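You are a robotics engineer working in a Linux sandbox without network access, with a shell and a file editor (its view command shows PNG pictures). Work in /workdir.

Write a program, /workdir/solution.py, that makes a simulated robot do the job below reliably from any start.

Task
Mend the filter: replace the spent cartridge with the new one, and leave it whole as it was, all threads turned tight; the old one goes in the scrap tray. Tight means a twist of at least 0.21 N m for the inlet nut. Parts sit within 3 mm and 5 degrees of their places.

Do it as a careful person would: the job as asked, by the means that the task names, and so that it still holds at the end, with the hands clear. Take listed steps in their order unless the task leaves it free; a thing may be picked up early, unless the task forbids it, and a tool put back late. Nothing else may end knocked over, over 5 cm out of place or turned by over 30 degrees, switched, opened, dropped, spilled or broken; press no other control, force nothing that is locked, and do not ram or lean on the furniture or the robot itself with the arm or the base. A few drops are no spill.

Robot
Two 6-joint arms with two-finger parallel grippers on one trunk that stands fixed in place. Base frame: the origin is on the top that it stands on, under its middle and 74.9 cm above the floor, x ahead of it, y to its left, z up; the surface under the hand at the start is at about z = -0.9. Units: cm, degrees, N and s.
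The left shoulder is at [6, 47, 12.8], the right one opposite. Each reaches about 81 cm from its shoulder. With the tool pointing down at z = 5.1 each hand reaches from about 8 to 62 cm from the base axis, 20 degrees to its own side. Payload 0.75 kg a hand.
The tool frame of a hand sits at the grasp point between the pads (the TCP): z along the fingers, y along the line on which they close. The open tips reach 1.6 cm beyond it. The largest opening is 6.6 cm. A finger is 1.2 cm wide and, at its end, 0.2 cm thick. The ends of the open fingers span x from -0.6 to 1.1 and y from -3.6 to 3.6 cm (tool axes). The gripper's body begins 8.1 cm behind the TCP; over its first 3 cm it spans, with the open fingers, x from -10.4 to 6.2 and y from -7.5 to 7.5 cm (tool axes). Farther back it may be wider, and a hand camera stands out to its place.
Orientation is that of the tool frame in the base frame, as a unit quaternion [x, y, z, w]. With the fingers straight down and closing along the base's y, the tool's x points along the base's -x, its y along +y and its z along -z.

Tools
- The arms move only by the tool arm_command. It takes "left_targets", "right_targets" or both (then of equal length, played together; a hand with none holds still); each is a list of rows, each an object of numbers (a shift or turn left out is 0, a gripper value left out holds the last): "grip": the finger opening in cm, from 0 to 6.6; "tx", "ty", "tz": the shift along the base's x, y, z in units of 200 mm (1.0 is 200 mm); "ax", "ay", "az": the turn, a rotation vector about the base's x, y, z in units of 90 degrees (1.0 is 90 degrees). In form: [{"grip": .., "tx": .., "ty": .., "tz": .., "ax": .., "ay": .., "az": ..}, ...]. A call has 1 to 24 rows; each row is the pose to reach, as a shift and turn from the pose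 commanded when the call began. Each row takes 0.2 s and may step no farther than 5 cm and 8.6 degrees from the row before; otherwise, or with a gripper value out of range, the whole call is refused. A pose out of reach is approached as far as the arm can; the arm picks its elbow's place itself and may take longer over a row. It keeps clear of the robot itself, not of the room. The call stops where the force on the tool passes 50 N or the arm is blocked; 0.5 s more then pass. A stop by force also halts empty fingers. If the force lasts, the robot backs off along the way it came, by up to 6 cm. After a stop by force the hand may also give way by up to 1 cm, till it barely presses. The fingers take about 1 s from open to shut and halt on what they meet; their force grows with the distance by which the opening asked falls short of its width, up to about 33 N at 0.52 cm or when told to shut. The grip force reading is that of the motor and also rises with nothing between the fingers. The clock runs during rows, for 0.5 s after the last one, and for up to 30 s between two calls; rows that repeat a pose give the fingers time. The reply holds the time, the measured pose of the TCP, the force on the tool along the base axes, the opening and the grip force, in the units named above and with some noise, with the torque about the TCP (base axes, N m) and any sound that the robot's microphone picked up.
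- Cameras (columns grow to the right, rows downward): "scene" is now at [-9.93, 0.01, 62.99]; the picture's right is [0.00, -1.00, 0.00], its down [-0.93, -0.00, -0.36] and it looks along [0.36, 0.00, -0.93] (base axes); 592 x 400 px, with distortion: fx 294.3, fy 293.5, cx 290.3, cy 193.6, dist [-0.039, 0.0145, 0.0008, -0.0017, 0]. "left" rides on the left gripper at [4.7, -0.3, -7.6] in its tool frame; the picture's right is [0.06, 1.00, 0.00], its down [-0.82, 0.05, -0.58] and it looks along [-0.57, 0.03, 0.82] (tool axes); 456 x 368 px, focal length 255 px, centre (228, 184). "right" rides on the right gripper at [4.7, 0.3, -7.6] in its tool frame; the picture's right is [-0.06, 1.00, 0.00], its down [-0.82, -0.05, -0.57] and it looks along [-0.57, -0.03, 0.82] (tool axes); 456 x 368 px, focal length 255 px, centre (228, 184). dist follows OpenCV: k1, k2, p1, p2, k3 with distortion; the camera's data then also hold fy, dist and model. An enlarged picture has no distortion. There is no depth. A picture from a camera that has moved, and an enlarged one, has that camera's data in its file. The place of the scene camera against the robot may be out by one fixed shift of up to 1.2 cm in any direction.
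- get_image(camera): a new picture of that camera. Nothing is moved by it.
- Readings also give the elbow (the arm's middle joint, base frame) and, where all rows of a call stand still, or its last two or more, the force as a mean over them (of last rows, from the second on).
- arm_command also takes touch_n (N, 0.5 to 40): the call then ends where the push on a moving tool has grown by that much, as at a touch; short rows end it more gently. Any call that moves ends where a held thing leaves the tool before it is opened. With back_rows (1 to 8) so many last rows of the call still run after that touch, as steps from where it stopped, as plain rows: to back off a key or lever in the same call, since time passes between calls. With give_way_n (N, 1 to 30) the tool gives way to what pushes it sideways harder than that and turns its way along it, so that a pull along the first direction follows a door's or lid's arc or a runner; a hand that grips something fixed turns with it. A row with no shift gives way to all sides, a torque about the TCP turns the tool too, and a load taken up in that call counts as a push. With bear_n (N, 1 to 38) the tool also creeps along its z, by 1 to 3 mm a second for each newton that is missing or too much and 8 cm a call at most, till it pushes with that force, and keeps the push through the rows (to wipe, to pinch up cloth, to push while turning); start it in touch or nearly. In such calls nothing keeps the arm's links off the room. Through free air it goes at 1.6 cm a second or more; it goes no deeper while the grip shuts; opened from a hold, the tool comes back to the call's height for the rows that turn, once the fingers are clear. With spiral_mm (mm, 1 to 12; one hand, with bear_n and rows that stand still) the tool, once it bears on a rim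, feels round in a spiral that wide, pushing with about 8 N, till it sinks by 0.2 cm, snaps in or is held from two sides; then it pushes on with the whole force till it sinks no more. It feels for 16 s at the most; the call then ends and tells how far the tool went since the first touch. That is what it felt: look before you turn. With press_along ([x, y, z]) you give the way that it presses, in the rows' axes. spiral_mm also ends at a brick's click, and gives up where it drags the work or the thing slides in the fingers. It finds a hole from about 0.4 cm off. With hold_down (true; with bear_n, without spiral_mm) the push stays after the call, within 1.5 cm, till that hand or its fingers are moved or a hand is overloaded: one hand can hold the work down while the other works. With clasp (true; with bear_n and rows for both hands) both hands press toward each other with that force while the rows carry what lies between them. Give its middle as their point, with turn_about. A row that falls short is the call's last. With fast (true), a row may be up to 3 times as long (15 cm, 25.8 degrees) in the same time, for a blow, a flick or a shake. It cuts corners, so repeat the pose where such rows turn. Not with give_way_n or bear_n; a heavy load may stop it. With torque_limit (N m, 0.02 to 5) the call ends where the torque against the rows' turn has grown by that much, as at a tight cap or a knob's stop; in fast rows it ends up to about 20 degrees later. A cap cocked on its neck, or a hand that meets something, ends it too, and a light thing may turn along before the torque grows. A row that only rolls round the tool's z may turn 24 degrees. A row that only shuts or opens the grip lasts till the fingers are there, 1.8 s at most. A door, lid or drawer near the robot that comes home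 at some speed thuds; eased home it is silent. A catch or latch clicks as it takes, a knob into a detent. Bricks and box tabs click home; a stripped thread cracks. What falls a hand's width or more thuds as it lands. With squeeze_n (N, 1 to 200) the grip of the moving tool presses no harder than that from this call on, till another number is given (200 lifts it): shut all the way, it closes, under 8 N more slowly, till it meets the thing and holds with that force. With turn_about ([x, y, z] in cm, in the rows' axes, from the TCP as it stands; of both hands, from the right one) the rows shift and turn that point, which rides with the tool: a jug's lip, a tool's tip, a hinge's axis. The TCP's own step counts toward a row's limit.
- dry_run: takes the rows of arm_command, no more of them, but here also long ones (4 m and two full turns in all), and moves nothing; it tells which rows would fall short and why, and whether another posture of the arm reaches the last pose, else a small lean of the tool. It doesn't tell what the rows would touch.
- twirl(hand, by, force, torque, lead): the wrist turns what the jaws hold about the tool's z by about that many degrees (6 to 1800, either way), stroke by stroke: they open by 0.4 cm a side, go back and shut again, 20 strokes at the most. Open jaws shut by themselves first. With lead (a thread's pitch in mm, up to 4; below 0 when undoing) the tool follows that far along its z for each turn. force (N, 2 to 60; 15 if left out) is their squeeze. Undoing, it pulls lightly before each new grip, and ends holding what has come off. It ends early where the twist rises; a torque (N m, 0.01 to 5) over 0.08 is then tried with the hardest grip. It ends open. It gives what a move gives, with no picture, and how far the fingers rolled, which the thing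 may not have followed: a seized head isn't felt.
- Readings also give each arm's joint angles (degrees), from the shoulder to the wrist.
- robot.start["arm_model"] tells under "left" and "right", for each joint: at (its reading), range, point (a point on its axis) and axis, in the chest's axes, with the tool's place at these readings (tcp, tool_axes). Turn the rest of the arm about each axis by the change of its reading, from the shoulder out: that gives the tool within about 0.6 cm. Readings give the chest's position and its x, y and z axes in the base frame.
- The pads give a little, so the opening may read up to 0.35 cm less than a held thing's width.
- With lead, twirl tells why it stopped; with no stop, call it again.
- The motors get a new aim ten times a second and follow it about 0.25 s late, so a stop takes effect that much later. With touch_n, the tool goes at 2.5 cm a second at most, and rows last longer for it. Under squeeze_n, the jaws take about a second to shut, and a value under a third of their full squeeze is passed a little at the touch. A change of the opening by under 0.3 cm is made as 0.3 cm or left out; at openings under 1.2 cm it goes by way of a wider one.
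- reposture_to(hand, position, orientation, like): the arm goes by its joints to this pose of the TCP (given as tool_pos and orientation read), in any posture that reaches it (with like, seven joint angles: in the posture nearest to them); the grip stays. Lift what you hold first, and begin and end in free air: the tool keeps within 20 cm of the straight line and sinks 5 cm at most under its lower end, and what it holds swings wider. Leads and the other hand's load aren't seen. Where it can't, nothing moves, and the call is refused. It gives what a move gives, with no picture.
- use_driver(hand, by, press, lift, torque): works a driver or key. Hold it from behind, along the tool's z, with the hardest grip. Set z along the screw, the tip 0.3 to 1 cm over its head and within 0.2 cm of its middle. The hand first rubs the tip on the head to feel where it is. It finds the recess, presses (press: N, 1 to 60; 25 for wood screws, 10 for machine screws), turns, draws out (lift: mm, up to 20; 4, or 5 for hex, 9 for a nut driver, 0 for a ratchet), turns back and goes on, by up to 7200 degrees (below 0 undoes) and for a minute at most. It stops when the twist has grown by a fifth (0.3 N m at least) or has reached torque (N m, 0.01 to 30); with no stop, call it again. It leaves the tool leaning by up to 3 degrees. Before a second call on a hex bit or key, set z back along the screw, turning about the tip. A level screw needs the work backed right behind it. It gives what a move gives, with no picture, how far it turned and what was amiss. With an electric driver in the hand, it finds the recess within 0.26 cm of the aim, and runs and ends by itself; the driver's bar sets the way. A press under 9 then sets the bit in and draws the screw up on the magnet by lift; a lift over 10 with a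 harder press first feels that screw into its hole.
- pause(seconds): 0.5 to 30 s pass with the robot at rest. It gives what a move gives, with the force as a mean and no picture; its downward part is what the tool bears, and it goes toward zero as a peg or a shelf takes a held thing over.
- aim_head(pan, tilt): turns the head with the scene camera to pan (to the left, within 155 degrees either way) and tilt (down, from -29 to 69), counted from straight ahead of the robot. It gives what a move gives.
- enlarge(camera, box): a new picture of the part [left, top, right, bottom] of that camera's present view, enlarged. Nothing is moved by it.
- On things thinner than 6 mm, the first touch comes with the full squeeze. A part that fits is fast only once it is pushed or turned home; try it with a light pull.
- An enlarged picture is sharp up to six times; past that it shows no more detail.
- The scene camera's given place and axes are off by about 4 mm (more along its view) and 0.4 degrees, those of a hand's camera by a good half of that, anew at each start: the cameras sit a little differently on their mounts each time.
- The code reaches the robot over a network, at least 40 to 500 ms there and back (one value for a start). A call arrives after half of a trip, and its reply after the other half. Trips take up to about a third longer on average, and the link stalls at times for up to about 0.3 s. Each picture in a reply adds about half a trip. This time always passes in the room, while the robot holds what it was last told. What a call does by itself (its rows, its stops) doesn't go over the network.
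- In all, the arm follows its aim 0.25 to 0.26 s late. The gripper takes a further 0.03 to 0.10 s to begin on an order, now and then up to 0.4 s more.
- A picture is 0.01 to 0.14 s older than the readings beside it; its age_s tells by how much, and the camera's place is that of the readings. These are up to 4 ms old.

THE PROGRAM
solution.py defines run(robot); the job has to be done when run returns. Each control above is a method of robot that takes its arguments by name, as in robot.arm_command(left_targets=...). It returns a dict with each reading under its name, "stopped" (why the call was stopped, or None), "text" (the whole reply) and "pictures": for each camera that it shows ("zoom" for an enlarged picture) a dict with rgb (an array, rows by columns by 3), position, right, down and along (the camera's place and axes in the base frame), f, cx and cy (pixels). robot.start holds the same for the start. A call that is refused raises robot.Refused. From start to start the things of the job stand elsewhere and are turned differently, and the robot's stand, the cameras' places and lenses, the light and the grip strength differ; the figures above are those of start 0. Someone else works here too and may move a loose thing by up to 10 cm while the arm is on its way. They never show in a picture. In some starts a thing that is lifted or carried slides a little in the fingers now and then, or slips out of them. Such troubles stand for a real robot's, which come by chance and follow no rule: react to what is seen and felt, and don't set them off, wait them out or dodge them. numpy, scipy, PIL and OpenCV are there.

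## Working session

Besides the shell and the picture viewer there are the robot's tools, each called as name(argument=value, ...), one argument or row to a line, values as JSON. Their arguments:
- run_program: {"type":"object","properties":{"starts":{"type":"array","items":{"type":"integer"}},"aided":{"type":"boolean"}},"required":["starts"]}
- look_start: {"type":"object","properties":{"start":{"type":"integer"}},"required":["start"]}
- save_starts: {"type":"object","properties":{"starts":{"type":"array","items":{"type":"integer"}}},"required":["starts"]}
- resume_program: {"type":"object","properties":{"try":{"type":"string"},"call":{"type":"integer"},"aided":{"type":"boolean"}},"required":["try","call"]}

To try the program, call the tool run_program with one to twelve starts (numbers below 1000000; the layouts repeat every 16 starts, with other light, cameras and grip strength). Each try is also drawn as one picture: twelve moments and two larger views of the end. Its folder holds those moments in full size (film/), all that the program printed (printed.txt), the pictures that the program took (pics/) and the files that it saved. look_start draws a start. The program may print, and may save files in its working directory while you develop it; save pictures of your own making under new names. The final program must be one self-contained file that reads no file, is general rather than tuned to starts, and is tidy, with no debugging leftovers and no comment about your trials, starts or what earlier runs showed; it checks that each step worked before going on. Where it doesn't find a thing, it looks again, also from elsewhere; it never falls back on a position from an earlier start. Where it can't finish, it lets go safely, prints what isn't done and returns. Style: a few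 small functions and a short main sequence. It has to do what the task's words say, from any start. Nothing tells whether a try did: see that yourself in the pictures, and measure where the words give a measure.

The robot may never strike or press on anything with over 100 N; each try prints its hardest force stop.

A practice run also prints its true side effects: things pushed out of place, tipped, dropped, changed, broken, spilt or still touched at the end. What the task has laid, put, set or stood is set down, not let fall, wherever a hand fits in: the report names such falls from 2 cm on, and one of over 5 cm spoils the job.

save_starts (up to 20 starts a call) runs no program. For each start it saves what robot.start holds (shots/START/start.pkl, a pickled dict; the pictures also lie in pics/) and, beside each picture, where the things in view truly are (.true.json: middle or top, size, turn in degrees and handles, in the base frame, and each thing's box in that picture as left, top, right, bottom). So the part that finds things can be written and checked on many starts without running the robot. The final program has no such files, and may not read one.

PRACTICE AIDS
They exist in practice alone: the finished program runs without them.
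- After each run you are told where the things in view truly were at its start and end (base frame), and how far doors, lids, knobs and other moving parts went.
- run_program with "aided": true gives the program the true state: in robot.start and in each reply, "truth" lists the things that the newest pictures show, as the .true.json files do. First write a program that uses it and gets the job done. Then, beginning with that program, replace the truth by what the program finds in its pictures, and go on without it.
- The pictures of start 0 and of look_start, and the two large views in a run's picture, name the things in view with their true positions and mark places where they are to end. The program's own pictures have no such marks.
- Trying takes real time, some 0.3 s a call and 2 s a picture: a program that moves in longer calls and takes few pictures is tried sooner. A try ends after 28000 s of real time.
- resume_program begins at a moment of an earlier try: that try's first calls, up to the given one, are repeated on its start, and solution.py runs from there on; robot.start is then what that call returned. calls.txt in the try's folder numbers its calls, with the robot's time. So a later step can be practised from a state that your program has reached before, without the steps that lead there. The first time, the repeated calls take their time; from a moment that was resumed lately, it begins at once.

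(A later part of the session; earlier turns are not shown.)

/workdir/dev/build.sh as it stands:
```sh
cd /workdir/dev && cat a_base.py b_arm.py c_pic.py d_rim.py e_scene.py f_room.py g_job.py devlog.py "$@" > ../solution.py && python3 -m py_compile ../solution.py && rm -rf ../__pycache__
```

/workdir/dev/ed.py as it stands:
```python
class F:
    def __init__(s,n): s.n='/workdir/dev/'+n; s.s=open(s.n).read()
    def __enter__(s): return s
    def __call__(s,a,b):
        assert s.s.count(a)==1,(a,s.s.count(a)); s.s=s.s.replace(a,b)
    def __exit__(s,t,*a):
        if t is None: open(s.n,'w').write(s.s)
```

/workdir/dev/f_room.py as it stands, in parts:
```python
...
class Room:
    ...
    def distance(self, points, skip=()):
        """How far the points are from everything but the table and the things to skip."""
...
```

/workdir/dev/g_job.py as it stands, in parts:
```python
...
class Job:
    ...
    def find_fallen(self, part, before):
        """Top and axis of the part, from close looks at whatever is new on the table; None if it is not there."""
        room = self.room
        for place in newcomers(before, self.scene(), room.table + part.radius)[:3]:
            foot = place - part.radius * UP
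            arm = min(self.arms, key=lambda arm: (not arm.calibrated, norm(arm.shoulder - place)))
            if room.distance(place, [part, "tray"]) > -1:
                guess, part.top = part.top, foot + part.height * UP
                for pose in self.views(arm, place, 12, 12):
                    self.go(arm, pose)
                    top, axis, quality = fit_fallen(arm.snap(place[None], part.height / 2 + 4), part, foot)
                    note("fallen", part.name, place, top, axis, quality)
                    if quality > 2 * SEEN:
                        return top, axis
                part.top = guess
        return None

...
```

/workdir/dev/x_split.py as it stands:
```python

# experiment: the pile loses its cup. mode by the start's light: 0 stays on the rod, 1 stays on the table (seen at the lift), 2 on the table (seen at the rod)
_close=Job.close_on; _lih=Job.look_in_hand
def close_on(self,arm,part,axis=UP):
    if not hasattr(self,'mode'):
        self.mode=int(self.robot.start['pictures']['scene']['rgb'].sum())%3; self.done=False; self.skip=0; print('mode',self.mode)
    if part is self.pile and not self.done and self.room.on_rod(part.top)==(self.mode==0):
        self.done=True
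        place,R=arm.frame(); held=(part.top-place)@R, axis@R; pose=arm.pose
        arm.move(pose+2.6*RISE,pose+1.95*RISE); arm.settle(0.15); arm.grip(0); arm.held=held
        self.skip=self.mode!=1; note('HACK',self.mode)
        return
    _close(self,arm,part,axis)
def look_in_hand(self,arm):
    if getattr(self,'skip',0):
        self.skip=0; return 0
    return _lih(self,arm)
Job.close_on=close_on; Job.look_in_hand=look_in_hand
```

```bash
cd /workdir/dev; cat a_base.py b_arm.py f_room.py devlog.py
```

```text
"""Replaces the spent cartridge of the filter and puts the filter together again.

The filter is a rod that carries the cartridge, a pile of three rings, the housing and the inlet nut.
All parts are round, and are found by fitting their circles to the edges in a picture.
Units: cm, degrees, N and N m, in the base frame.
"""
import cv2
import numpy as np
from scipy import ndimage
from scipy.optimize import least_squares
from scipy.spatial.transform import Rotation

UP = np.array([0.0, 0.0, 1.0])
OPEN = 6.6        # widest opening of the fingers
TIP = 1.6         # how far the fingertips reach beyond the TCP
RISE = np.eye(6)[2]           # 1 cm up, as a change of a pose
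JOINTS = [0, 1, 3, 4, 5, 6]   # the joints that an arm really has


class Trouble(Exception):
    """A step that cannot be finished."""


class Missed(Trouble):
    """A step that went amiss and is worth another try."""


def turn(vector):
    """Rotation matrix of a rotation vector in degrees."""
    return cv2.Rodrigues(np.radians(np.asarray(vector, float)))[0]


def turn_of(matrix):
    """Rotation vector in degrees of a rotation matrix."""
    return Rotation.from_matrix(matrix).as_rotvec(degrees=True)


def norm(vector):
    return np.linalg.norm(vector, axis=-1)


def spiral(number):
    """The sideways shift of a try with this number, on a spiral that begins anew after ten tries."""
    return turn(137 * number * UP) @ [0.09 * (number % 10) ** 0.5, 0, 0]


def across(axis):
    """Two unit vectors square to an axis and to each other."""
    first = np.cross(axis, [0, 1, 1])
    first /= norm(first)[..., None]
    return first, np.cross(axis, first)


# ---------------------------------------------------------------- the arms

class Arm:
    """One arm, with its joint offsets and its joint friction made up for.

    A pose is [x, y, z, roll, tilt, lean]: the true place of the TCP, the hand's turn about the
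    vertical from the line shoulder-TCP, and its tilts from straight down, forward and sideways.
    """

    def __init__(self, robot, name):
        self.robot, self.name = robot, name
        model = robot.start["arm_model"][name]
        chest = np.array(robot.start["chest position"])
        self.zero = np.array(model["at"])[JOINTS]
        self.points = np.array(model["point"])[JOINTS] + chest
        self.axes = np.array(model["axis"])[JOINTS]
        self.axes /= norm(self.axes)[:, None]
        self.tool = (np.array(model["tcp"]) + chest,
                     Rotation.from_matrix(np.array(model["tool_axes"]).T).as_matrix())
        self.shoulder = self.points[1]
        self.home = np.array([27, 42 * np.sign(self.shoulder[1]), 33, 0, 0, 0])   # out of the scene camera's way
        self.errors = np.zeros(12)    # joint offsets, then shift and turn of the camera on its mount
        self.play = np.array([0.18, 0.78, 0.45, 0.2, 0.22, 0.22])   # lag of each joint by friction
        self.bias = np.array([0, -0.9, -0.2, 0, 0, 0])   # lag of each joint by weight
        self.way = np.zeros(6)        # the way that each joint last moved
        self.caution = 0              # room that it is given on top, once it has been stopped
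        self.calibrated = False
        self.load, self.held = None, None     # the part in the fingers; its top and axis in the tool's frame
        self.read(robot.start)
        self.sync()
        camera, (place, R) = Picture(robot.start["pictures"][name], self), self.reading
        self.camera = camera, (camera.place - place) @ R, R.T @ camera.axes

    def forward(self, joints):
        """Place and axes of the tool, and the Jacobian, at these joint angles."""
        R, shift, axes, points = np.eye(3), np.zeros(3), [], []
        for axis, point, angle in zip(self.axes, self.points, joints - self.zero):
            axes.append(R @ axis)
            points.append(R @ point + shift)
            R = R @ turn(axis * angle)
            shift = points[-1] - R @ point
        place, axes = R @ self.tool[0] + shift, np.array(axes)
        return place, R @ self.tool[1], np.vstack([np.radians(np.cross(axes, place - points)).T, axes.T])

    def inverse(self, place, R, joints):
        """The joint angles, near these, that give the tool this place and these axes."""
        for _ in range(30):
            now, R_now, jacobian = self.forward(joints)
            miss = np.r_[place - now, turn_of(R @ R_now.T)]
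            if np.abs(miss).max() < 1e-3:
                return joints
            step = np.linalg.lstsq(jacobian, miss, rcond=1e-4)[0]
            joints = joints + step / max(1, np.abs(step).max() / 20)
        raise Trouble(f"the {self.name} hand cannot reach {np.round(place, 1)}")

    def correct(self, joints, place, R, offsets):
        """Where a frame on the hand truly is, from where it is read."""
        read, R_read, _ = self.forward(joints)
        true, R_true, _ = self.forward(joints + offsets)
        change = R_true @ R_read.T
        return true + change @ (place - read), change @ R

    def heading(self, place):
        return np.degrees(np.arctan2(place[..., 1] - self.shoulder[1], place[..., 0] - self.shoulder[0]))

    def axes_at(self, pose):
        angles = np.stack([self.heading(pose) + pose[..., 3], 180 - pose[..., 4], pose[..., 5]], -1)
        return Rotation.from_euler("ZYX", angles, degrees=True).as_matrix()

    def read(self, reply):
        self.reply = reply
        self.joints = np.array(reply[self.name + "_joint angles"])[JOINTS]
        self.width = reply[self.name + "_grip_width"]
        self.push, self.twist = reply[self.name + "_force"][2], reply[self.name + "_torque"][2]
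        self.reading = (np.array(reply[self.name + "_tool_pos"]),
                        Rotation.from_quat(reply[self.name + "_orientation"]).as_matrix())

    def frame(self):
        """True place and axes of the tool."""
        return self.correct(self.joints, *self.reading, self.errors[:6])

    def height(self):
        return self.frame()[0][2]

    def where(self):
        """True pose of the tool."""
        place, R = self.frame()
        a, b, c = Rotation.from_matrix(R @ turn([0, 180, 0])).as_euler("ZYX", degrees=True)
        return np.r_[place, (a - self.heading(place) + 180) % 360 - 180, -b, -c]

    def adopt(self, errors):
        self.errors = errors
        self.pose = self.where()

    def sync(self):
        """Takes the present reading as the commanded pose."""
        self.aim, self.wanted, self.pose = self.reading, self.joints, self.where()

    def send(self, joint_rows, widest=8.4, **options):
        """Commands rows of joint angles, dividing steps that are too long; False if a torque limit ends them."""
        frames = [self.aim]
        for joints in joint_rows:
            (before, R_before), (place, R, _) = frames[-1], self.forward(joints)
            shift, spin = place - before, turn_of(R @ R_before.T)
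            shares = np.linspace(0, 1, int(max(norm(shift) / 4.8, norm(spin) / widest)) + 2)[1:]
            frames += [(before + share * shift, turn(share * spin) @ R_before) for share in shares]
        for first in range(1, len(frames), 24):
            steps = [np.r_[(place - self.aim[0]) / 20, turn_of(R @ self.aim[1].T) / 90]
                     for place, R in frames[first:first + 24]]
            rows = [dict(zip(("tx", "ty", "tz", "ax", "ay", "az"), step.tolist())) for step in steps]
            self.read(self.robot.arm_command(**{self.name + "_targets": rows}, **options))
            self.aim = frames[first + len(rows) - 1]
            stop = self.reply["stopped"] or "out of reach" in self.reply["text"] and "out of reach"
            if stop:
                self.sync()
                if "torque" in stop:
                    return False
                self.caution += 0 if "held thing" in stop else 0.6
                raise Missed(f"the {self.name} hand did not get there ({stop})")
        return True

    def joints_for(self, pose):
        offsets = self.errors[:6]
        return self.inverse(pose[:3], self.axes_at(pose), self.wanted + offsets) - offsets

    def learn(self):
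        """Updates the lags from how far the arm came to rest from where it should, in free air."""
        lag = np.clip(self.wanted - self.inverse(*self.reading, self.joints), -1.5, 1.5)
        self.bias = np.clip(self.bias + 0.5 * lag, -3, 3)
        self.play = np.clip(self.play + 0.15 * lag * self.way, 0.1, 1.6)

    def move(self, *poses, step=2.0, free=True):
        """Goes along straight lines through the poses, leading each joint by its friction."""
        rows = []
        for pose in between([self.pose, *poses], step):
            joints = self.joints_for(pose)
            self.way = np.clip(self.way + (joints - self.wanted) / 0.12, -1, 1)
            self.wanted, self.pose = joints, pose
            rows.append(joints + self.bias + self.way * self.play)
        self.send(rows)
        if free:
            self.learn()

    def settle(self, within=0.06, tries=8):
        """Comes at the pose anew, as from above, until the tool rests this close to it."""
        lower = self.joints_for(self.pose - RISE) - self.wanted
        for _ in range(tries):
            miss = self.frame()[0] - self.pose[:3]
            if norm(miss[:2]) < within and abs(miss[2]) < 2.5 * within:
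                return
            self.way = np.where(lower < 0, -1.0, 1.0)
            end = self.wanted + self.bias + self.way * self.play
            back = [2 * self.play + 0.6] * 2 + [0.7, 0.35, 0]
            self.send([end - self.way * amount for amount in back])
            self.learn()

    def ease(self):
        """Stops pushing or pulling on what holds the hand back."""
        self.pose = np.r_[self.pose[:2], self.height(), self.pose[3:]]
        self.wanted = self.joints_for(self.pose)
        self.send([self.wanted + self.bias + self.way * self.play])

    def lower(self, height, step=0.3):
        """Goes down toward this height in short steps; tells whether it came to rest on something."""
        felt = [(self.push, self.height() - self.pose[2])]
        while self.pose[2] > height:
            self.move(self.pose - step * RISE, free=False)
            felt.append((self.push, self.height() - self.pose[2]))
            push, lag = felt[-1] - np.maximum(np.min(felt[-4:], 0), [-np.inf, -0.2])
            note("low", *felt[-1])
            if lag > 0.4 or (lag > 0.08 and push > 6):
                self.ease()
                return True
        return False

    def draw_up(self, height):
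        """Raises the fingertips to this height, if they are lower."""
        if self.pose[2] < height + TIP:
            self.move(self.pose + (height + TIP - self.pose[2]) * RISE, step=1.5)

    def pull(self):
        """Pulls up lightly; tells whether what the fingers hold came along."""
        height = self.height()
        for _ in range(4):
            self.move(self.pose + 0.2 * RISE, free=False)
            note("low", self.push, self.height() - height)
            if self.push < -13 and self.height() < height + 0.08:
                break
        return self.height() > height + 0.35

    def roll(self, to, pace=15, **options):
        """Turns the last joint alone; tells whether it got there."""
        step = np.zeros(6)
        step[5] = (self.pose[3] - to) * np.sign(self.axes[5] @ self.tool[1][:, 2])
        base = self.inverse(*self.aim, self.wanted)
        count = int(abs(step[5]) / pace) + 1
        self.wanted, self.pose = self.wanted + step, np.r_[self.pose[:3], to, self.pose[4:]]
        return self.send([base + step * (i + 1) / count for i in range(count)], 24, **options)

    def grip(self, width):
        self.read(self.robot.arm_command(**{self.name + "_targets": [{"grip": float(min(width, OPEN))}]}))

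    def held_top(self):
        place, R = self.frame()
        return place + R @ self.held[0]

    def pose_for(self, top, roll):
        """The pose in which the held part stands upright with its top here."""
        offset, axis = self.held
        pose = np.r_[top, roll, np.degrees([np.arcsin(-axis[0]), np.arctan2(-axis[1], -axis[2])])]
        return np.r_[top - self.axes_at(pose) @ offset, pose[3:]]

    def snap(self, points, radius):
        """A picture of the hand camera, enlarged on balls round the points."""
        (camera, offset, axes), (place, R) = self.camera, self.frame()
        camera.place, camera.axes = place + R @ offset, R @ axes
        return camera.enlarge(self.robot, points, radius)

    def start_out(self):
        """Takes the hand from wherever it is to its home, in the usual posture."""
        inward, height = (self.shoulder - self.pose[:3])[:2], max(self.pose[2], min(self.pose[2] + 4, self.home[2]))
        self.move(np.r_[self.pose[:2] + 5 * inward / norm(inward), height, self.pose[3:]], self.home, step=3)
        pose, R = self.home, self.axes_at(self.home)
        self.read(self.robot.reposture_to(
            hand=self.name, position=pose[:3].tolist(), orientation=Rotation.from_matrix(R).as_quat().tolist(),
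            like=self.reply[self.name + "_joint angles"]))
        self.sync()
        self.aim, self.way = (pose[:3], R), np.zeros(6)


def between(poses, step):
    """Poses along straight lines, at most a step or 5 degrees apart, slowing down at the end."""
    out = []
    for a, b in zip(poses, poses[1:]):
        a, b = np.asarray(a, float), np.asarray(b, float)
        angle = norm(b[3:] - a[3:]) + 3 * norm(b[:2] - a[:2]) * 0.6
        count = int(max(norm(b[:3] - a[:3]) / step, angle / 6)) + 1
        out += [a + (b - a) * i / count for i in range(1, count + 1)]
    before = out[-2] if len(out) > 1 else np.asarray(poses[0], float)
    return out[:-1] + [before + (out[-1] - before) * part for part in (0.6, 0.87, 1)]


# ---------------------------------------------------------------- the room

HAND = np.array([[0, 6.2, -9.2, 1.9], [0, -6.2, -9.2, 1.9], [0, 3.3, -9.2, 2.2], [0, -3.3, -9.2, 2.2],
                 [0, 0, -10.5, 2.6], [5.1, 0, -8.3, 1.4], [-8.6, 0, -11.8, 3], [-5, 0, -13, 2.2],
                 [0, 0, -13, 3.4], [0, 0, -17, 3.6], [0, 0, -20.5, 3.8]])     # balls: x, y, z, radius
FINGER = np.array([[0, 0.2, 1, 0.7], [0, 0.6, -1.5, 1.3], [1, 1, -5.3, 1.8], [-1, 1, -5.3, 1.8]])
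TRUNK = [(0, 0, 5.4, 5.5), (0, 0, 4.0, 8.6), (6, 47, 9, 15), (6, -47, 9, 15)]      # posts: x, y, radius, top
WRIST, BONE = 20.0, 30.3      # lengths from the TCP to the wrist, and of the upper arm and forearm


class Part:
    """A round part: the circles [radius, height] that show from its top and from its base, its size and place."""

    def __init__(self, name, rims, base, radius, height, level, depth, slack, tilts=(0,), colour=None):
        self.name, self.colour = name, colour
        self.model = np.array(rims), np.array(base), radius, height, level     # level: of its top in the filter
        self.depth, self.tilts = depth, tilts     # how far under its top the TCP goes, and at which tilts
        self.slack = slack                        # how far it may slide in the fingers
        self.top = self.origin = self.seat = None     # where its top is, was last taken from, and belongs
        self.resize(1.03)

    def resize(self, scale):
        self.scale = scale
        self.rims, self.base, self.radius, self.height, self.level = (value * scale for value in self.model)

    def ends(self, top, axis=UP):
        """The middles of its highest and its lowest circle."""
        return np.array([top, top + self.rims[:, 1].min() * axis])


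class Room:
    """What stands on the table, and how well a hand keeps clear of it."""

    def __init__(self, parts):
        self.parts = parts
        self.table = -0.5      # roughly, till it is measured
        self.rod = self.leaflet = self.tray = self.bare = None

    def on_rod(self, top):
        return top is not None and norm(top[:2] - self.rod[:2]) < 1.5 and top[2] > self.table + 6

    def in_tray(self, top):
        return self.tray is not None and np.abs((top - self.tray[0]) @ self.tray[1][:, :2]).max() < self.tray[2] - 1.5

    def around(self, top):
        """The things that a hand has to come close to in order to hold a part here."""
        if self.on_rod(top):
            return ["filter"] + [part for part in self.parts if self.on_rod(part.top)]
        return ["tray"] if self.in_tray(top) else []

    def headroom(self, place):
        """The height from which the fingertips may go sideways here."""
        return self.rod[2] + 1.5 if norm(place[:2] - self.rod[:2]) < 4 else self.table

    def rise(self, part, top):
        """How far a part has to be lifted from here to be free."""
        return self.rod[2] - top[2] + part.height + 2.5 if self.on_rod(top) else 5

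    def distance(self, points, skip=()):
        """How far the points are from everything but the table and the things to skip."""
        posts = list(TRUNK)
        posts += [(*part.top[:2], part.radius, part.top[2]) for part in self.parts
                  if part.top is not None and part not in skip]
        if "filter" not in skip:
            posts += [(*self.rod[:2], radius, top) for radius, top in
                      ((5.8, self.table + 2.4), (2.7, self.table + 5), (0.6, self.rod[2]))]
        x, y, z = np.moveaxis(points, -1, 0)
        gaps = [np.hypot((x - 0.5) * 0.949 + (z - 9) * 0.315, y) - 1.8]      # the mast
        for px, py, radius, top in posts:
            out, over = np.hypot(x - px, y - py) - radius, z - top
            gaps.append(np.where((out > 0) & (over > 0), np.hypot(out, over), np.maximum(out, over)))
        foot, into, half = self.leaflet
        deep, high = (points - foot) @ into, z - self.table
        gaps.append(np.max([0.32 * high - 0.947 * deep, deep - 21, high - 28.5,
                            np.abs((points - foot) @ np.cross(UP, into)) - half - 1], 0) - 0.5)
        if self.tray is not None and "tray" not in skip:
            middle, axes, half = self.tray
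            gaps.append(np.maximum(np.abs((points - middle) @ axes[:, :2]).max(-1) - half, high - 3.8))
        return np.min(gaps, 0)

    def clearance(self, arm, poses, skip=(), width=OPEN):
        """How far the arm keeps from the things and from the ends of its reach, at each pose."""
        finger = FINGER + [0, width / 2, 0, 0]
        balls = np.vstack([HAND, finger, finger * [1, -1, 1, 1]])
        R = arm.axes_at(poses)
        points = poses[:, None, :3] + balls[:, :3] @ R.transpose(0, 2, 1)
        wrist = poses[:, :3] - WRIST * R[:, :, 2]
        span = wrist - arm.shoulder
        length = norm(span)[:, None]
        lift = UP - span * span[:, 2:] / length ** 2
        elbow = span / 2 + lift / norm(lift)[:, None] * np.sqrt(np.maximum(BONE ** 2 - length ** 2 / 4, 0))
        bend = np.degrees(np.arccos(np.clip(((span - elbow) * R[:, :, 2]).sum(-1) / BONE, -1, 1)))
        forearm = np.stack([wrist + (elbow - span) * share for share in (0.2, 0.4, 0.6)], 1)
        gaps = self.distance(np.hstack([points, forearm]), skip) - np.r_[balls[:, 3], 4.7, 3.6, 3.3]
        outward = (elbow * span / norm(span[:, :2])[:, None])[:, :2].sum(-1)
        return np.min([gaps.min(-1), (points[..., 2] - balls[:, 3]).min(-1) - self.table + 3,
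                       2 * (59.5 - length[:, 0]), length[:, 0] - 18, outward + 15,
                       (bend - 12) / 4, (122 - bend) / 2], 0) - arm.caution

    def route(self, arm, goal):
        """Poses that lead the hand, with the part that it holds, clear of everything to the goal."""
        start, load = arm.pose, arm.load
        hang = load.height + arm.held[0][2] if load else TIP

        def corners(trials):
            poses = np.tile([start, start, goal, goal], (len(trials), 1, 1))
            poses[:, 1:3, :3] += trials.reshape(-1, 2, 3) * [14, 14, 12] + [0, 0, 8]
            return poses

        def gaps(paths):
            shares = np.linspace(0, 1, 8)[:, None]
            poses = (paths[:, :-1, None] * (1 - shares) + paths[:, 1:, None] * shares).reshape(-1, 6)
            gap = np.minimum(self.clearance(arm, poses, (), arm.width), poses[:, 2] - hang - self.table)
            if load:
                body = poses[:, None, :3] + np.linspace(0.7 * load.radius - hang, 0, 3)[:, None] * UP
                gap = np.minimum(gap, self.distance(body).min(-1) - 1.1 * load.radius)
            return gap.reshape(len(paths), -1)

        def score(trials, _):
            paths = corners(trials)
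            return -norm(np.diff(paths[..., :3], axis=1)).sum(-1) - 3 * (np.maximum(3 - gaps(paths), 0) ** 2).sum(-1)

        straight = gaps(np.linspace(start, goal, 4)[None])[0]
        ends = min(straight[0], straight[-1])
        if straight.min() > (2.5 if norm(goal[:3] - start[:3]) > 8 else min(2.5, ends - 0.3)):
            return [goal]
        path = corners(search(score, 400, [0.3] * 6, 7)[0][None])
        note("route", path[0, 1, :3] - start[:3], path[0, 2, :3] - goal[:3], ends, straight.min(), gaps(path).min())
        if gaps(path).min() < min(ends - 0.5, 0.2):
            raise Missed(f"the {arm.name} hand has no free way to {np.round(goal[:3], 1)}")
        return list(path[0, 1:])

    def holds(self, arm, part, tops, tilts=None, rolls=None):
        """For each tilt and each place of the part's top, the best pose to hold and lift it there, and its cost."""
        tilts, rolls = tilts or part.tilts, np.array(rolls or range(-150, 151, 15 if len(tops) == 1 else 30))
        poses = np.zeros((len(tilts), len(tops), len(rolls), 6))
        poses[..., :3], poses[..., 3] = (np.array(tops) - part.depth * UP)[:, None], rolls
        poses[..., 4] = np.reshape(tilts, (-1, 1, 1))
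        rise, skip = (self.rise(part, tops[0]), self.around(tops[0])) if len(tops) == 1 else (5, [])
        gap = np.min([self.clearance(arm, poses.reshape(-1, 6) + height * RISE, [part, *skip], 2 * part.radius + 1.5)
                      for height in np.linspace(0, rise, int(rise / 4) + 1)], 0).reshape(poses.shape[:3])
        cost = np.maximum(3.5 - gap, 0) ** 2 + 30 * np.maximum(0.8 - gap, 0)
        cost += (rolls / 70) ** 2 + (poses[..., 4] / 15) ** 2
        cost[(gap < -0.3) | (np.abs(rolls) > 150)] = np.inf
        return np.take_along_axis(poses, cost.argmin(2)[..., None, None], 2)[:, :, 0], cost.min(2)

    def spots(self, part, avoid=None):
        """Where the part's top could be with the part set aside, and how crowded or far each of these places is."""
        places, space = self.bare
        gap, away = self.distance(places + UP, [part]) - part.radius, norm((places - self.rod)[:, :2])
        cost = np.maximum(7 - gap, 0) ** 2 / 4 + np.maximum(8 - space, 0) ** 2 / 6
        cost += away / 10 + np.maximum(16 - away, 0) / 2
        if avoid is not None:
            cost += 8 * np.maximum(11 - norm((places - avoid)[:, :2]), 0)
        good = (gap > 1.5) & (away < 36)
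        return np.c_[places[good, :2], np.full(good.sum(), self.table + part.height)], cost[good]




import pickle, time, traceback
np.set_printoptions(precision=2, suppress=True, linewidth=200)
NOTES=[]; SPY=None
def note(*a):
    line=f"[{len(SPY.log) if SPY else 0}] "+' '.join(f"{x:.2f}" if isinstance(x,(float,np.floating)) else str(x) for x in a)
    NOTES.append(line)
class Spy:
    def __init__(s,robot):
        s._r=robot; s.start=robot.start; s.Refused=robot.Refused; s.log=[]; s.truth={}
        for t in robot.start.get('truth',[]): s.truth[t['name']]=t
    def __getattr__(s,name):
        f=getattr(s._r,name)
        def g(**kw):
            r=f(**kw)
            for t in r.get('truth',[]): s.truth[t['name']]=t
            s.log.append((name,kw,{k:(v if k!='pictures' else {c:{a:b for a,b in p.items() if a!='rgb'} for c,p in v.items()}) for k,v in r.items()}))
            if r.get('stopped'): note('STOPPED',r['stopped'])
            if 'heard' in r.get('text',''): note('SOUND',[l for l in r['text'].split('\n') if 'heard' in l])
            return r
        return g
FITS=[]
_fit=fit_rims
def fit_rims(picture,rims,top,reach,depth,tilt=0,axis=UP,ignore=()):
    out=_fit(picture,rims,top,reach,depth,tilt,axis,ignore)
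    FITS.append(dict(call=getattr(picture,'call',None),place=picture.place,axes=picture.axes,rims=rims,top=top,axis=axis,args=(reach,depth,tilt),out=out,given=picture.given[0]-picture.shift,f=picture.focal[0],c=picture.centre))
    return out
_pinit=Picture.__init__
def _init(self,data,arm=None,shift=0):
    _pinit(self,data,arm,shift); self.call=len(SPY.log) if SPY else 0
Picture.__init__=_init
JOB=[]
_jinit=Job.__init__
def _ji(self,robot):
    _jinit(self,robot); JOB.append(self)
Job.__init__=_ji
_run=run
def run(robot):
    global SPY
    NOTES.clear(); FITS.clear(); JOB.clear()
    SPY=Spy(robot); t=time.process_time()
    try: _run(SPY)
    except Exception:
        note(traceback.format_exc()); print(traceback.format_exc().strip().split('\n')[-1][-200:])
    finally:
        note('cpu',time.process_time()-t)
        open('notes.txt','w').write('\n'.join(NOTES)+'\n')
        pickle.dump(({k:v for k,v in SPY.start.items() if k!='pictures'},SPY.log),open('log.pkl','wb'))
        pickle.dump(FITS,open('fits.pkl','wb'))
```

```bash
cd /workdir/dev; cat c_pic.py d_rim.py e_scene.py; cat brief.sh rng.sh nq.sh
```

```text
# ---------------------------------------------------------------- pictures

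EVEN = np.array([0.75487767, 0.56984029, 0.41421356,      # strides that fill a box evenly
                 0.30277564, 0.14005494, 0.61803399])


class Picture:
    """A picture with its camera's true place; that of a hand camera follows the arm's calibration."""

    def __init__(self, data, arm=None, shift=0):
        self.rgb = data["rgb"].astype(np.float32)
        self.size = np.array(self.rgb.shape[1::-1])
        self.focal = np.array([data["f"], data.get("fy", data["f"])])
        self.centre = np.array([data["cx"], data["cy"]]) - 0.5
        self.dist = np.array(data.get("dist", np.zeros(5)), float)
        axes = np.column_stack([data["right"], data["down"], data["along"]])
        self.place, self.axes = self.given = np.array(data["position"]) + shift, Rotation.from_matrix(axes).as_matrix()
        self.arm, self.shift = arm, shift
        if arm:
            self.joints = arm.joints
            self.calibrate(arm.errors)

    def calibrate(self, errors):
        place, R = self.arm.correct(self.joints, *self.given, errors[:6])
        self.place, self.axes = place + R @ errors[6:9], R @ turn(errors[9:12])

    def pixels(self, points):
        local = (points - self.place) @ self.axes
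        flat = np.clip(local[..., :2] / np.maximum(local[..., 2:], 1e-3), -2, 2)
        if self.dist.any():
            x, y = flat[..., 0], flat[..., 1]
            k1, k2, p1, p2, k3 = self.dist
            r2 = x * x + y * y
            radial = 1 + r2 * (k1 + r2 * (k2 + r2 * k3))
            flat = np.stack([x * radial + 2 * p1 * x * y + p2 * (r2 + 2 * x * x),
                             y * radial + 2 * p2 * x * y + p1 * (r2 + 2 * y * y)], -1)
        return flat * self.focal + self.centre

    def points(self, pixels, height):
        """Where these pixels' rays meet the level plane at this height."""
        flat = (np.reshape(pixels, (-1, 1, 2)) - self.centre) / self.focal
        flat = cv2.undistortPoints(flat, np.eye(3), self.dist)[:, 0]
        rays = np.column_stack([flat, np.ones(len(flat))]) @ self.axes.T
        return self.place + rays * (height - self.place[2]) / np.minimum(rays[:, 2:], -1e-3)

    def level(self, point, height):
        """Where the line of sight to the point meets the level plane at this height."""
        return self.place + (point - self.place) * (height - self.place[2]) / (point[2] - self.place[2])

    def sample(self, image, points):
        """The values of an image of this size where the points show; 0 outside."""
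        pixels = self.pixels(points).astype(np.float32)
        values = cv2.remap(image, pixels.reshape(len(pixels), -1, 2), None, cv2.INTER_LINEAR)
        return values.reshape(pixels.shape[:-1] + image.shape[2:])

    def enlarge(self, robot, points, radius):
        """A new picture from the same camera, enlarged on balls round the points."""
        pixels, radii = self.pixels(points), self.focal * radius / norm(points - self.place)[:, None]
        low, high = (pixels - radii).min(0), (pixels + radii).max(0)
        half = self.size / 2 * min(1, ((high - low) / self.size).max())
        middle = np.clip((low + high) / 2, half, self.size - half)
        box = np.r_[middle - half, middle + half].round(1).tolist()
        reply = robot.enlarge(camera=self.arm.name if self.arm else "scene", box=box)
        return Picture(reply["pictures"]["zoom"], self.arm, self.shift)


def search(score, first, steps, rounds=13):
    """Best of a score over the box from -1 to 1 in each dimension, by breeding random trials."""
    random = np.random.default_rng(0)
    trials = (np.arange(first)[:, None] * EVEN[:len(steps)] + 0.5) % 1 * 2 - 1
    for number in range(rounds):
        scores = np.concatenate([score(some, number) for some in np.array_split(trials, len(trials) // 2000 + 1)])
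        shrink = 0.8 ** number
        best = np.argsort(-scores)[:int(60 * shrink) + 4]
        winner, trials = trials[best[0]], np.resize(trials[best], (300, len(steps)))
        trials[len(best):] += random.normal(size=trials[len(best):].shape) * np.minimum(steps, 0.5) * shrink
        trials = np.clip(trials, -1, 1)
    return winner, scores[best[0]]


def peaks(image, count):
    """Pixels of the highest local maxima."""
    rows, columns = np.nonzero((image == ndimage.maximum_filter(image, 21)) & (image > 0))
    order = np.argsort(-image[rows, columns])[:count]
    return np.column_stack([columns, rows])[order]


def edge_field(picture):
    """Edge strength, evened out over the picture, times the cosine and sine of twice its direction."""
    smooth = cv2.GaussianBlur(np.sqrt(picture.rgb + 4), (0, 0), 0.8)
    slope = (cv2.Scharr(smooth, -1, 1, 0) + 1j * cv2.Scharr(smooth, -1, 0, 1)) / 32
    power = (np.abs(slope) ** 2).sum(-1)
    field = (slope ** 2).sum(-1) / np.sqrt((power + 0.01) * (cv2.GaussianBlur(power, (0, 0), 4) + 0.02))
    return np.dstack([field.real, field.imag]).astype(np.float32)


def rim_scores(picture, field, rims, tops, axes, count):
    """How well the edges follow these circles, for each top centre and axis; low circles count where they show."""
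    angles = np.linspace(0, 2 * np.pi, count, endpoint=False)[:, None]
    u, v = across(axes)
    outward = u[:, None] * np.cos(angles) + v[:, None] * np.sin(angles)
    points = (tops[:, None, None] + rims[:, 0, None, None] * outward[:, None]
              + rims[:, 1, None, None] * axes[:, None, None])
    pixels = picture.pixels(points).astype(np.float32)
    along = (np.roll(pixels, 1, 2) - np.roll(pixels, -1, 2)) @ [1, 1j]
    seen = cv2.remap(field, pixels.reshape(len(tops), -1, 2), None, cv2.INTER_LINEAR).reshape(pixels.shape) @ [1, -1j]
    fit = -np.real(seen * along ** 2) / (np.abs(along) ** 2 + 1e-9)
    facing = ((picture.place - points.mean(0)) * outward[0]).sum(-1) > 0
    return fit[:, facing | (rims[:, 1:] > -1)].mean(-1)


def fit_rims(picture, rims, top, reach, depth, tilt=0, axis=UP, ignore=()):
    """Top centre, axis and score of a round part, sought within a reach sideways, a depth and a tilt."""
    distance = norm(top - picture.place)
    view = (top - picture.place) / distance
    shifts = np.vstack([np.array(across(view if tilt else UP)) * reach, view * depth])
    tilts = np.array(across(axis)) * np.radians(tilt)
    field, per_cm = edge_field(picture), picture.focal[0] / distance
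    for point in ignore:
        cv2.circle(field, picture.pixels(point).astype(int).tolist(), int(2.4 * per_cm), (0, 0), -1)
    fields = [cv2.GaussianBlur(field, (0, 0), blur * per_cm) for blur in (0.05, 0.02)] + [field]

    def frames(trials):
        axes = axis + trials[:, 3:] @ tilts
        return top + trials[:, :3] @ shifts, axes / norm(axes)[:, None]

    def score(trials, number):
        tops, axes = frames(trials)
        open_face = np.minimum(-2.5 * axes @ view, 1)     # circles seen edge-on would match any straight edge
        return open_face * rim_scores(picture, fields[min(number // 3, 2)], rims, tops, axes, 32 if number < 6 else 72)

    steps = np.array([0.05, 0.05, 0.025 * distance, 3, 3]) / np.maximum([reach, reach, depth, tilt, tilt], 1e-3)
    best, quality = search(score, int(np.clip(900 * reach ** 2, 1500, 40000)), steps)
    tops, axes = frames(best[None])
    return tops[0], axes[0], quality


def fit_fallen(picture, part, foot):
    """Top centre, axis and score of a part near this place on the table, whichever way it lies."""
    ways = [turn(yaw * UP)[0] for yaw in range(0, 360, 20)]
    ends = [(foot + part.height * UP, UP)] + [(foot + part.radius * UP + part.height / 2 * way, way) for way in ways]
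    fits = [(*fit_rims(picture, rims, end, 2.8, 0.6, 0, axis), rims)
            for end, axis in ends for rims in (part.rims, part.base)
            if axis[2] or axis @ (picture.place - end) > 0.35 * norm(picture.place - end)]
    end, axis, _, rims = max(fits, key=lambda fit: fit[2])
    end, axis, quality = fit_rims(picture, rims, end, 0.5, 0.8, 15, axis)
    return (end, axis, quality) if rims is part.rims else (end - part.height * axis, -axis, quality)


# ---------------------------------------------------------------- the scene camera

def yellowness(rgb):
    """How much more yellow each pixel is than its surroundings."""
    red, green, blue = cv2.GaussianBlur(rgb, (0, 0), 0.7).transpose(2, 0, 1)
    yellow = cv2.morphologyEx((np.minimum(red, green) - blue) / (red + 30), cv2.MORPH_TOPHAT, np.ones((11, 11)))
    return yellow * np.clip((green - blue) / (green + 10) - 0.3, 0, 0.35)


def blueness(rgb):
    red, green, blue = cv2.GaussianBlur(rgb, (0, 0), 1.5).transpose(2, 0, 1)
    return np.clip((blue - np.maximum(red, 0.8 * green)) / (blue + 30) - 0.2, 0, 0.2)


def find_leaflet(scene, table):
    """Middle of the leaflet's bottom edge, the way into it and half its width."""
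    light = np.log(scene.rgb[..., 2] + 20)
    paper = cv2.morphologyEx(light, cv2.MORPH_CLOSE, np.ones((7, 7)))
    ink = np.minimum(cv2.blur(1.0 * ((paper - light > 0.15) & (paper > np.percentile(paper, 65))), (15, 15)), 0.1)
    middle = scene.points(peaks(cv2.GaussianBlur(ink, (0, 0), 40, borderType=cv2.BORDER_CONSTANT), 1), table + 12)[0]

    def edges(trials):
        yaw = np.arctan2(middle[1], middle[0]) + 0.9 * trials[:, 0]
        into = np.column_stack([np.cos(yaw), np.sin(yaw), 0 * yaw])
        foot = middle - 12 * UP + into * (10 * trials[:, 1:2] - 5) + np.cross(UP, into) * 12 * trials[:, 2:3]
        return foot, into, 21 + 2 * trials[:, 3]

    outline = np.array([(u, 0, 0, 0.7) for u in np.linspace(-1, 1, 40)]      # places on the page and ways into it
                       + [(u, v, -u, 0) for u in (-1, 1) for v in np.linspace(0.1, 0.6, 10)])
    inside = np.mgrid[-0.8:0.8:6j, 0.1:0.5:3j].reshape(2, -1).T

    def score(trials, _):
        foot, into, half = edges(trials)
        page = np.stack([np.cross(UP, into), 0.65 * into + 1.26 * UP], 1) * half[:, None, None]
        shades = np.array([scene.sample(paper, foot[:, None] + (outline[:, :2] + step * outline[:, 2:]) @ page)
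                           for step in (0.025, 0.07, 0.14, -0.025, -0.07, -0.14)])
        contrast = np.clip(shades[:3] - shades[3:], -0.05, 0.25).mean((0, 2))
        return contrast + scene.sample(ink, foot[:, None] + inside @ page).mean(1)

    return [value[0] for value in edges(search(score, 4000, [0.05, 0.1, 0.15, 0.3])[0][None])]


def find_tray(picture, table):
    """Middle of the tray's floor, its axes and half its width; None if it does not show whole."""
    red, green, blue = cv2.GaussianBlur(picture.rgb, (0, 0), 0.7).transpose(2, 0, 1)
    labels, count = ndimage.label((red > 2.1 * green + 8) & (red > 1.8 * blue))
    if not count:
        return None
    pixels = np.argwhere(labels == 1 + np.argmax(np.bincount(labels.ravel())[1:]))[:, ::-1]
    middle, size, angle = cv2.minAreaRect(picture.points(pixels, table + 3)[:, :2].astype(np.float32))
    return (np.r_[middle, table + 0.4], turn(UP * angle), max(size) / 2) if min(size) > 10.5 else None


def newcomers(before, scene, height):
    """Places at this height where something shows that was not there before, the largest first."""
    old, new = (np.sqrt(cv2.GaussianBlur(picture.rgb, (0, 0), 0.8) + 4) for picture in (before, scene))
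    near = np.ones((3, 3))
    change = norm(np.maximum(np.maximum(new - cv2.dilate(old, near), cv2.erode(old, near) - new), 0))
    sharp = norm(cv2.morphologyEx(new, cv2.MORPH_GRADIENT, near))
    blobs = ndimage.binary_closing((change > 1) & (sharp > 2), iterations=4)
    _, _, sizes, pixels = cv2.connectedComponentsWithStats(blobs.astype(np.uint8))
    places = scene.points(pixels, height)
    return [places[i] for i in np.argsort(-sizes[:, 4]) if i and sizes[i, 4] > 30 and norm(places[i]) < 55]


def bare_table(scene, table):
    """Places on the table, 2 cm apart, and how far it is bare round each; what is off its colour counts half."""
    line = np.arange(-40, 40, 0.5)
    cells = np.stack(np.meshgrid(line, line, [table], indexing="ij"), -1)[:, :, 0]
    light = np.log(scene.sample(cv2.GaussianBlur(scene.rgb, (0, 0), 2), cells) + 15)
    tint = light - 0.85 * light.mean(-1, keepdims=True)
    slope = norm(np.concatenate(np.gradient(tint, axis=(0, 1)), -1))
    middle = (np.abs(cells[..., 0] - 5) < 9) & (np.abs(cells[..., 1]) < 33)
    unlike = norm(tint - np.median(tint[middle], 0))
    plain = (slope < 0.012 + np.percentile(slope[middle], 20)) & (unlike < 0.2)
    labels, _ = ndimage.label(ndimage.binary_opening(plain, iterations=2))
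    bare = np.isin(labels, labels[middle & (labels > 0)])
    likely, sure = (ndimage.distance_transform_edt(mask)[::4, ::4] * 0.5 for mask in (bare, bare & (unlike < 0.1)))
    return cells[::4, ::4][likely > 2.4], (np.minimum(likely, 8) + sure)[likely > 2.4] / 2


# the notable lines of the runs of one batch
for d in /workdir/runs/$1_start*; do r=$(basename $d); echo "== $r"; sh /workdir/dev/nq.sh $r | grep -e MISSED -e STOPPED -e SOUND -e tight -e Traceback -e stood -e ENGAGED | grep -v -e "torque grew" -e "MISSED.*held thing" | sed 's/; the commanded.*//; s/stopped in row//' | cut -c1-130 | head -8; done
# sh rng.sh RUN a b : notes between two calls
awk -v a=$2 -v b=$3 '{n=substr($1,2)+0} n>=a&&n<=b' /workdir/runs/$1/notes.txt | cut -c1-200 | sed 's/  */ /g; s/\[ /[/g; s/ \]/]/g' | awk '/ low /{printf "%s/%s ",$3+0,$4+0; p=1; next} / wind /{printf "w%s/%s/%s ",$3+0,$4+0,$5+0; p=1; next}{if(p)print ""; p=0; print}'
# notes without the step lists
grep -v -e ' low ' -e ' route ' -e ' wind ' /workdir/runs/$1/notes.txt | cut -c1-${2:-170} | sed 's/  */ /g; s/\[ /[/g; s/ \]/]/g'
```

```bash
cd /workdir/dev; sed -n 296,330p g_job.py; ls ../runs | grep 056; sh nq.sh 056_start217 | sed -n 30,120p
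```

```text
    def set_down(self, arm, put):
        """Stands the held part on the table or in the tray."""
        part = arm.load
        top = put[:3] + part.depth * UP
        self.go(arm, arm.pose_for(top + 5 * UP, put[3]))
        unsure = self.look_in_hand(arm) == np.inf
        pose = arm.pose_for(top, put[3])
        above = pose + (4.2 if unsure or self.room.in_tray(top) else 1) * RISE
        arm.move(above + 0.6 * RISE, above, step=1.5)
        if not arm.lower(pose[2] - 4) or arm.height() > pose[2] + (3 if unsure else 1.5):
            raise Missed(f"the {part.name} did not come to stand where it should")
        note("down", part.name, arm.where() - pose)
        self.release(arm, part)
        if part is self.pile:
            self.check_pile(part, self.cup)

    def check_pile(self, pile, cup):
        """Sees by its height whether the pile is whole; a cup that it has lost becomes a part of its own."""
        missing = self.room.table + pile.height - pile.top[2]
        cup.resize(pile.scale)
        if abs(missing - cup.height) < 0.6:
            pile.rims[-1, 1] += cup.height
            pile.height, pile.depth = pile.height - cup.height, cup.depth
            cup.origin, cup.seat = pile.origin - pile.height * UP, pile.seat - pile.height * UP
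            self.room.parts.append(cup)
            raise Missed(f"the {pile.name} has lost the {cup.name}")
        if missing > 1:
            raise Trouble("a ring of the pile is lost")

    def thread(self, arm, roll, deep):
        """Lowers the held part over the rod till its top rests this deep, feeling round where it catches."""
        part, rod = arm.load, self.room.rod
        back = (arm.shoulder - rod) * [1, 1, 0]
        self.go(arm, arm.pose_for(rod + 4 * back / norm(back) + (part.height + 2.5) * UP, roll))
056_start216
056_start217
056_start218
056_start220
056_start221
056_start222
056_start224
056_start228
056_start236
[40] chart 1.00 [0.33 -0.55 -0.06] -0.65 [1.4 -22.79 -0.25]
[43] spot new cartridge 2.50 [5.35 -8.76 2.61] [0.65 -0.43 -0.29] 1.36
[43] LOCATED new cartridge [5.28 -8.72 2.9]
[43] plan inlet nut [1.72] left [8.36 4.64 14.25 0. 0. 0.] [2. 20. 1.32 0. 0. 0.] True
[43] sweep -40.00 150.00 4.55 4.03
[45] look inlet nut [8.36 4.65 14.69] [0. 0.01 -0.] 1.20
[51] grasp inlet nut [0.04 0.07 -0.1 0.24 -0.26 0.05] 2.85 3.00
[59] look inlet nut [8.36 4.67 14.78] [0.11 0.15 0.17] 1.16
[69] grasp inlet nut [-0.05 -0.06 -0.18 0.27 0.31 -0.04] 2.88 3.00
[75] look inlet nut [8.35 4.69 14.86] [0.09 0.1 0.03] 1.18
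[80] grasp inlet nut [-0.06 -0.07 -0.1 0.14 0.3 0.21] 2.82 3.00
[87] look inlet nut [8.35 4.69 14.94] [-0.04 0.06 0.1] 1.15
[92] grasp inlet nut [-0.03 -0.02 -0.13 0.2 0.1 0.11] 2.88 3.00
[98] look inlet nut [8.35 4.68 14.99] [-0.07 0.05 0.06] 1.19
[104] grasp inlet nut [-0.01 -0. -0.23 0.17 0.05 0.2] 2.85 3.00
[110] look inlet nut [8.36 4.7 15.08] [0.02 0.1 0.13] 1.20
[117] grasp inlet nut [0.02 0.07 -0.16 0.18 0.1 0.11] 2.82 3.00
[124] look inlet nut [8.35 4.69 15.15] [-0. 0.15 0.16] 1.18
[131] grasp inlet nut [0. -0. -0.11 0.23 -0.1 -0.01] 2.88 3.00
[138] look inlet nut [8.34 4.68 15.23] [0. 0.1 0.1] 1.21
[141] grasp inlet nut [-0.02 -0.02 -0.03 0.01 0.15 0.26] 2.82 3.00
[148] look inlet nut [8.37 4.69 15.31] [-0. 0.11 0.07] 1.19
[153] grasp inlet nut [0.04 0.06 -0.19 0.17 -0.11 -0.] 2.85 3.00
[160] in hand inlet nut [-0.11 -0.03 -0.07] [0.61 0.29 0.01] 1.18 [0.98] 2.85
[164] in hand inlet nut [0.02 0.05 -0.04] [-0.86 -0.3 -0.01] 1.22 [1.14] 2.85
[170] down inlet nut [-0.06 -0.03 -0.1 0. -0.09 -0.05]
[174] look inlet nut [1.93 19.97 1.71] [-0.01 -0. 0.04] 1.33
[178] spot inlet nut 1.20 [2.03 20.07 1.91] [0.1 0.1 0.21] 1.17
[179] spot new cartridge 1.20 [5.36 -8.76 2.57] [0.08 -0.04 -0.33] 1.45
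[179] plan housing [2.48] left [8.36 4.64 10.5 -30. 0. 0.] [-6. 14. 6.55 -30. 0. 0.] True
[181] look housing [8.29 4.55 11.98] [-0.07 -0.09 -0.22] 0.93
[183] grasp housing [0.01 -0.15 0.06 -0.4 0.24 0.01] 4.90 5.06
[185] in hand housing [0.15 0.04 -0.28] [-0.34 -0.36 0.] 1.23 [1.62] 4.90
[188] in hand housing [-0.04 0. 0.05] [-0.03 0.09 -0.] 1.32 [1.62] 4.90
[195] down housing [-0.1 -0.02 -0.12 0.28 0.46 -0.13]
[199] look housing [-6.13 14.02 8.26] [-0.04 0.03 0.13] 1.49
[203] spot inlet nut 1.20 [2.03 20.07 1.91] [0.1 0.1 0.21] 1.12
[204] spot housing 1.20 [-5.95 14.5 7.18] [0.18 0.47 -1.08] 1.41
[205] spot new cartridge 1.20 [5.36 -8.76 2.56] [0.09 -0.04 -0.34] 1.45
[205] plan pile of rings [2.4] left [8.36 4.64 9.75 -30. 0. 0.] [10. 26. 1.45 0. 0. 0.] True
[207] look pile of rings [8.36 4.68 11.57] [0. 0.04 0.02] 1.25
[210] HACK 0
[214] in hand pile of rings [-0.07 0.08 2.02] [1.11 -0.33 0.01] 1.30 [-0.02] 4.09
[227] down pile of rings [-0.01 -0.03 -2.08 -0.01 0.24 0.18]
[231] look pile of rings [9.96 25.95 1.21] [-0.03 -0.02 0.05] 1.58
[231] MISSED the pile of rings has lost the bead cup
[237] spot inlet nut 1.20 [2.04 20.09 1.85] [0.11 0.12 0.15] 1.12
[238] spot housing 1.20 [-5.95 14.49 7.18] [0.18 0.47 -1.08] 1.42
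[239] spot pile of rings 1.20 [10.17 26.15 1.2] [0.21 0.19 -0.01] 1.57
[240] spot new cartridge 1.20 [5.36 -8.76 2.55] [0.09 -0.04 -0.35] 1.45
[243] spot inlet nut 1.20 [2.03 20.07 1.9] [0.1 0.1 0.2] 1.12
[244] spot housing 1.20 [-5.95 14.48 7.22] [0.18 0.46 -1.04] 1.41
[245] spot pile of rings 1.20 [10.17 26.15 1.19] [0.21 0.2 -0.02] 1.57
[246] spot new cartridge 1.20 [5.37 -8.76 2.53] [0.09 -0.04 -0.36] 1.45
[250] views 364 4.64
[252] fallen bead cup [9.98 25.14 1.45] [9.98 25.95 1.25] [0. 0. 1.] 1.56
[256] spot pile of rings 1.20 [10.16 26.18 1.19] [0.2 0.23 -0.02] 0.24
[257] spot pile of rings 11 [9.65 25.49 3.01] [-0.31 -0.47 1.66] 0.30
[259] views 341 4.61
[261] fallen pile of rings [9.99 25.14 1.45] [9.96 25.94 1.17] [-0. 0.01 1.] 1.68
[265] spot inlet nut 1.20 [2.02 20.06 1.92] [0.09 0.1 0.21] 1.12
[266] spot housing 1.20 [-5.95 14.49 7.2] [0.18 0.47 -1.06] 1.42
[267] spot pile of rings 1.20 [10.17 26.15 1.29] [0.21 0.22 0.12] 0.26
[268] spot pile of rings 11 [9.87 25.76 2.26] [-0.09 -0.17 0.91] 0.30
[269] spot new cartridge 1.20 [5.36 -8.76 2.57] [0.09 -0.04 -0.33] 1.45
[270] spot bead cup 1.20 [10.08 26.04 1.51] [0.1 0.09 0.26] 0.30
[271] spot bead cup 11 [9.81 25.7 2.35] [-0.17 -0.25 1.11] 0.34
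[271] plan spent cartridge [16.44 inf 10.24 1.03] right [8.36 4.64 6.75 -45. 0. 0.] [1.43 -22.78 2.4 0. 0. 0.] True
[271] views 129 3.23
[273] view [-0.01 -1.4 2.12] 0.99
[275] view [0.41 1.09 0.24] 0.69
[277] view [-0.5 0.07 0.23] 1.06
[279] view [0.02 -0.2 0.49] 0.86
[281] view [-0.01 -0.01 0.09] 1.06
[283] view [-0.08 0.06 -0.05] 0.79
[286] view [-0.01 0.01 0.05] 1.01
[288] view [-0.02 0.03 0.05] 1.06
[290] view [-0.04 0.04 -0.03] 0.77
[292] view [-0.03 -0.08 0.07] 0.64
[294] view [-0.02 0. 0.09] 0.98
[296] view [0.02 -0.01 0.07] 0.88
[296] view [-0.01 -0.04 0.03] 1.05
[296] view [-0.03 -0.02 0.02] 0.88
[296] view [-0. -0. 0.01] 1.06
[296] view [0.01 0.02 0.] 0.82
[296] view [0. 0. 0.03] 1.06
[296] view [-0. 0.02 -0.05] 0.80
[296] view [-0.01 -0.01 0.04] 1.04
[296] view [-0.01 0.02 0.01] 1.05
[296] view [0.01 -0.01 0.01] 0.77
[296] view [0.01 -0.07 0.04] 0.65
```

```bash
cd /workdir/dev; PYTHONPATH=. python3 - <<'E'
from ed import F
with F('g_job.py') as rep:
    rep('''room.distance(place, [part, "tray"]) > -1:''','''room.distance(foot, [part, "tray", "filter"]) > -0.5:''')
with F('x_split.py') as rep:
    rep("int(self.robot.start['pictures']['scene']['rgb'].sum())%3","0")
E
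sh build.sh x_split.py; sh nq.sh 056_start228 | grep -n -e cup | tail -20
```

```text
132:[359] MISSED the pile of rings has lost the bead cup
142:[380] fallen bead cup [17.68 -6.16 2.21] [18.29 -6.37 2.12] [0.01 0.01 1.] 1.59
143:[380] plan bead cup [34.95 26.94] left [18.29 -6.37 2.22 15. 0. 0.] [10.51 9.05 10.72 0. 0. 0.] True
144:[383] look bead cup [18.1 -6.01 1.74] [-0.2 0.36 -0.38] 1.59
145:[385] grasp bead cup [-0.05 0.1 -0.37 0.03 -0.26 -0.15] 4.25 4.36
146:[387] in hand bead cup [-0.03 -0.03 -0.13] [-0.38 0.28 0.] 1.41 [1.83] 4.25
147:[390] in hand bead cup [0.03 -0.02 0.01] [-0.06 -0.04 -0.] 1.37 [1.57] 4.25
148:[423] thread bead cup [0.03 0.03 -7.1 0.08 -0.04 0.31] -0.54
149:[427] look bead cup [10.71 8.43 11.25] [0.17 -0.64 0.72] 0.52
150:[428] seated bead cup [0.2 -0.62 0.63]
151:[428] MISSED the bead cup stands too high in the filter
157:[441] spot bead cup 1.20 [10.7 9.15 12.27] [-0.01 0.72 1.02] 0.84
```

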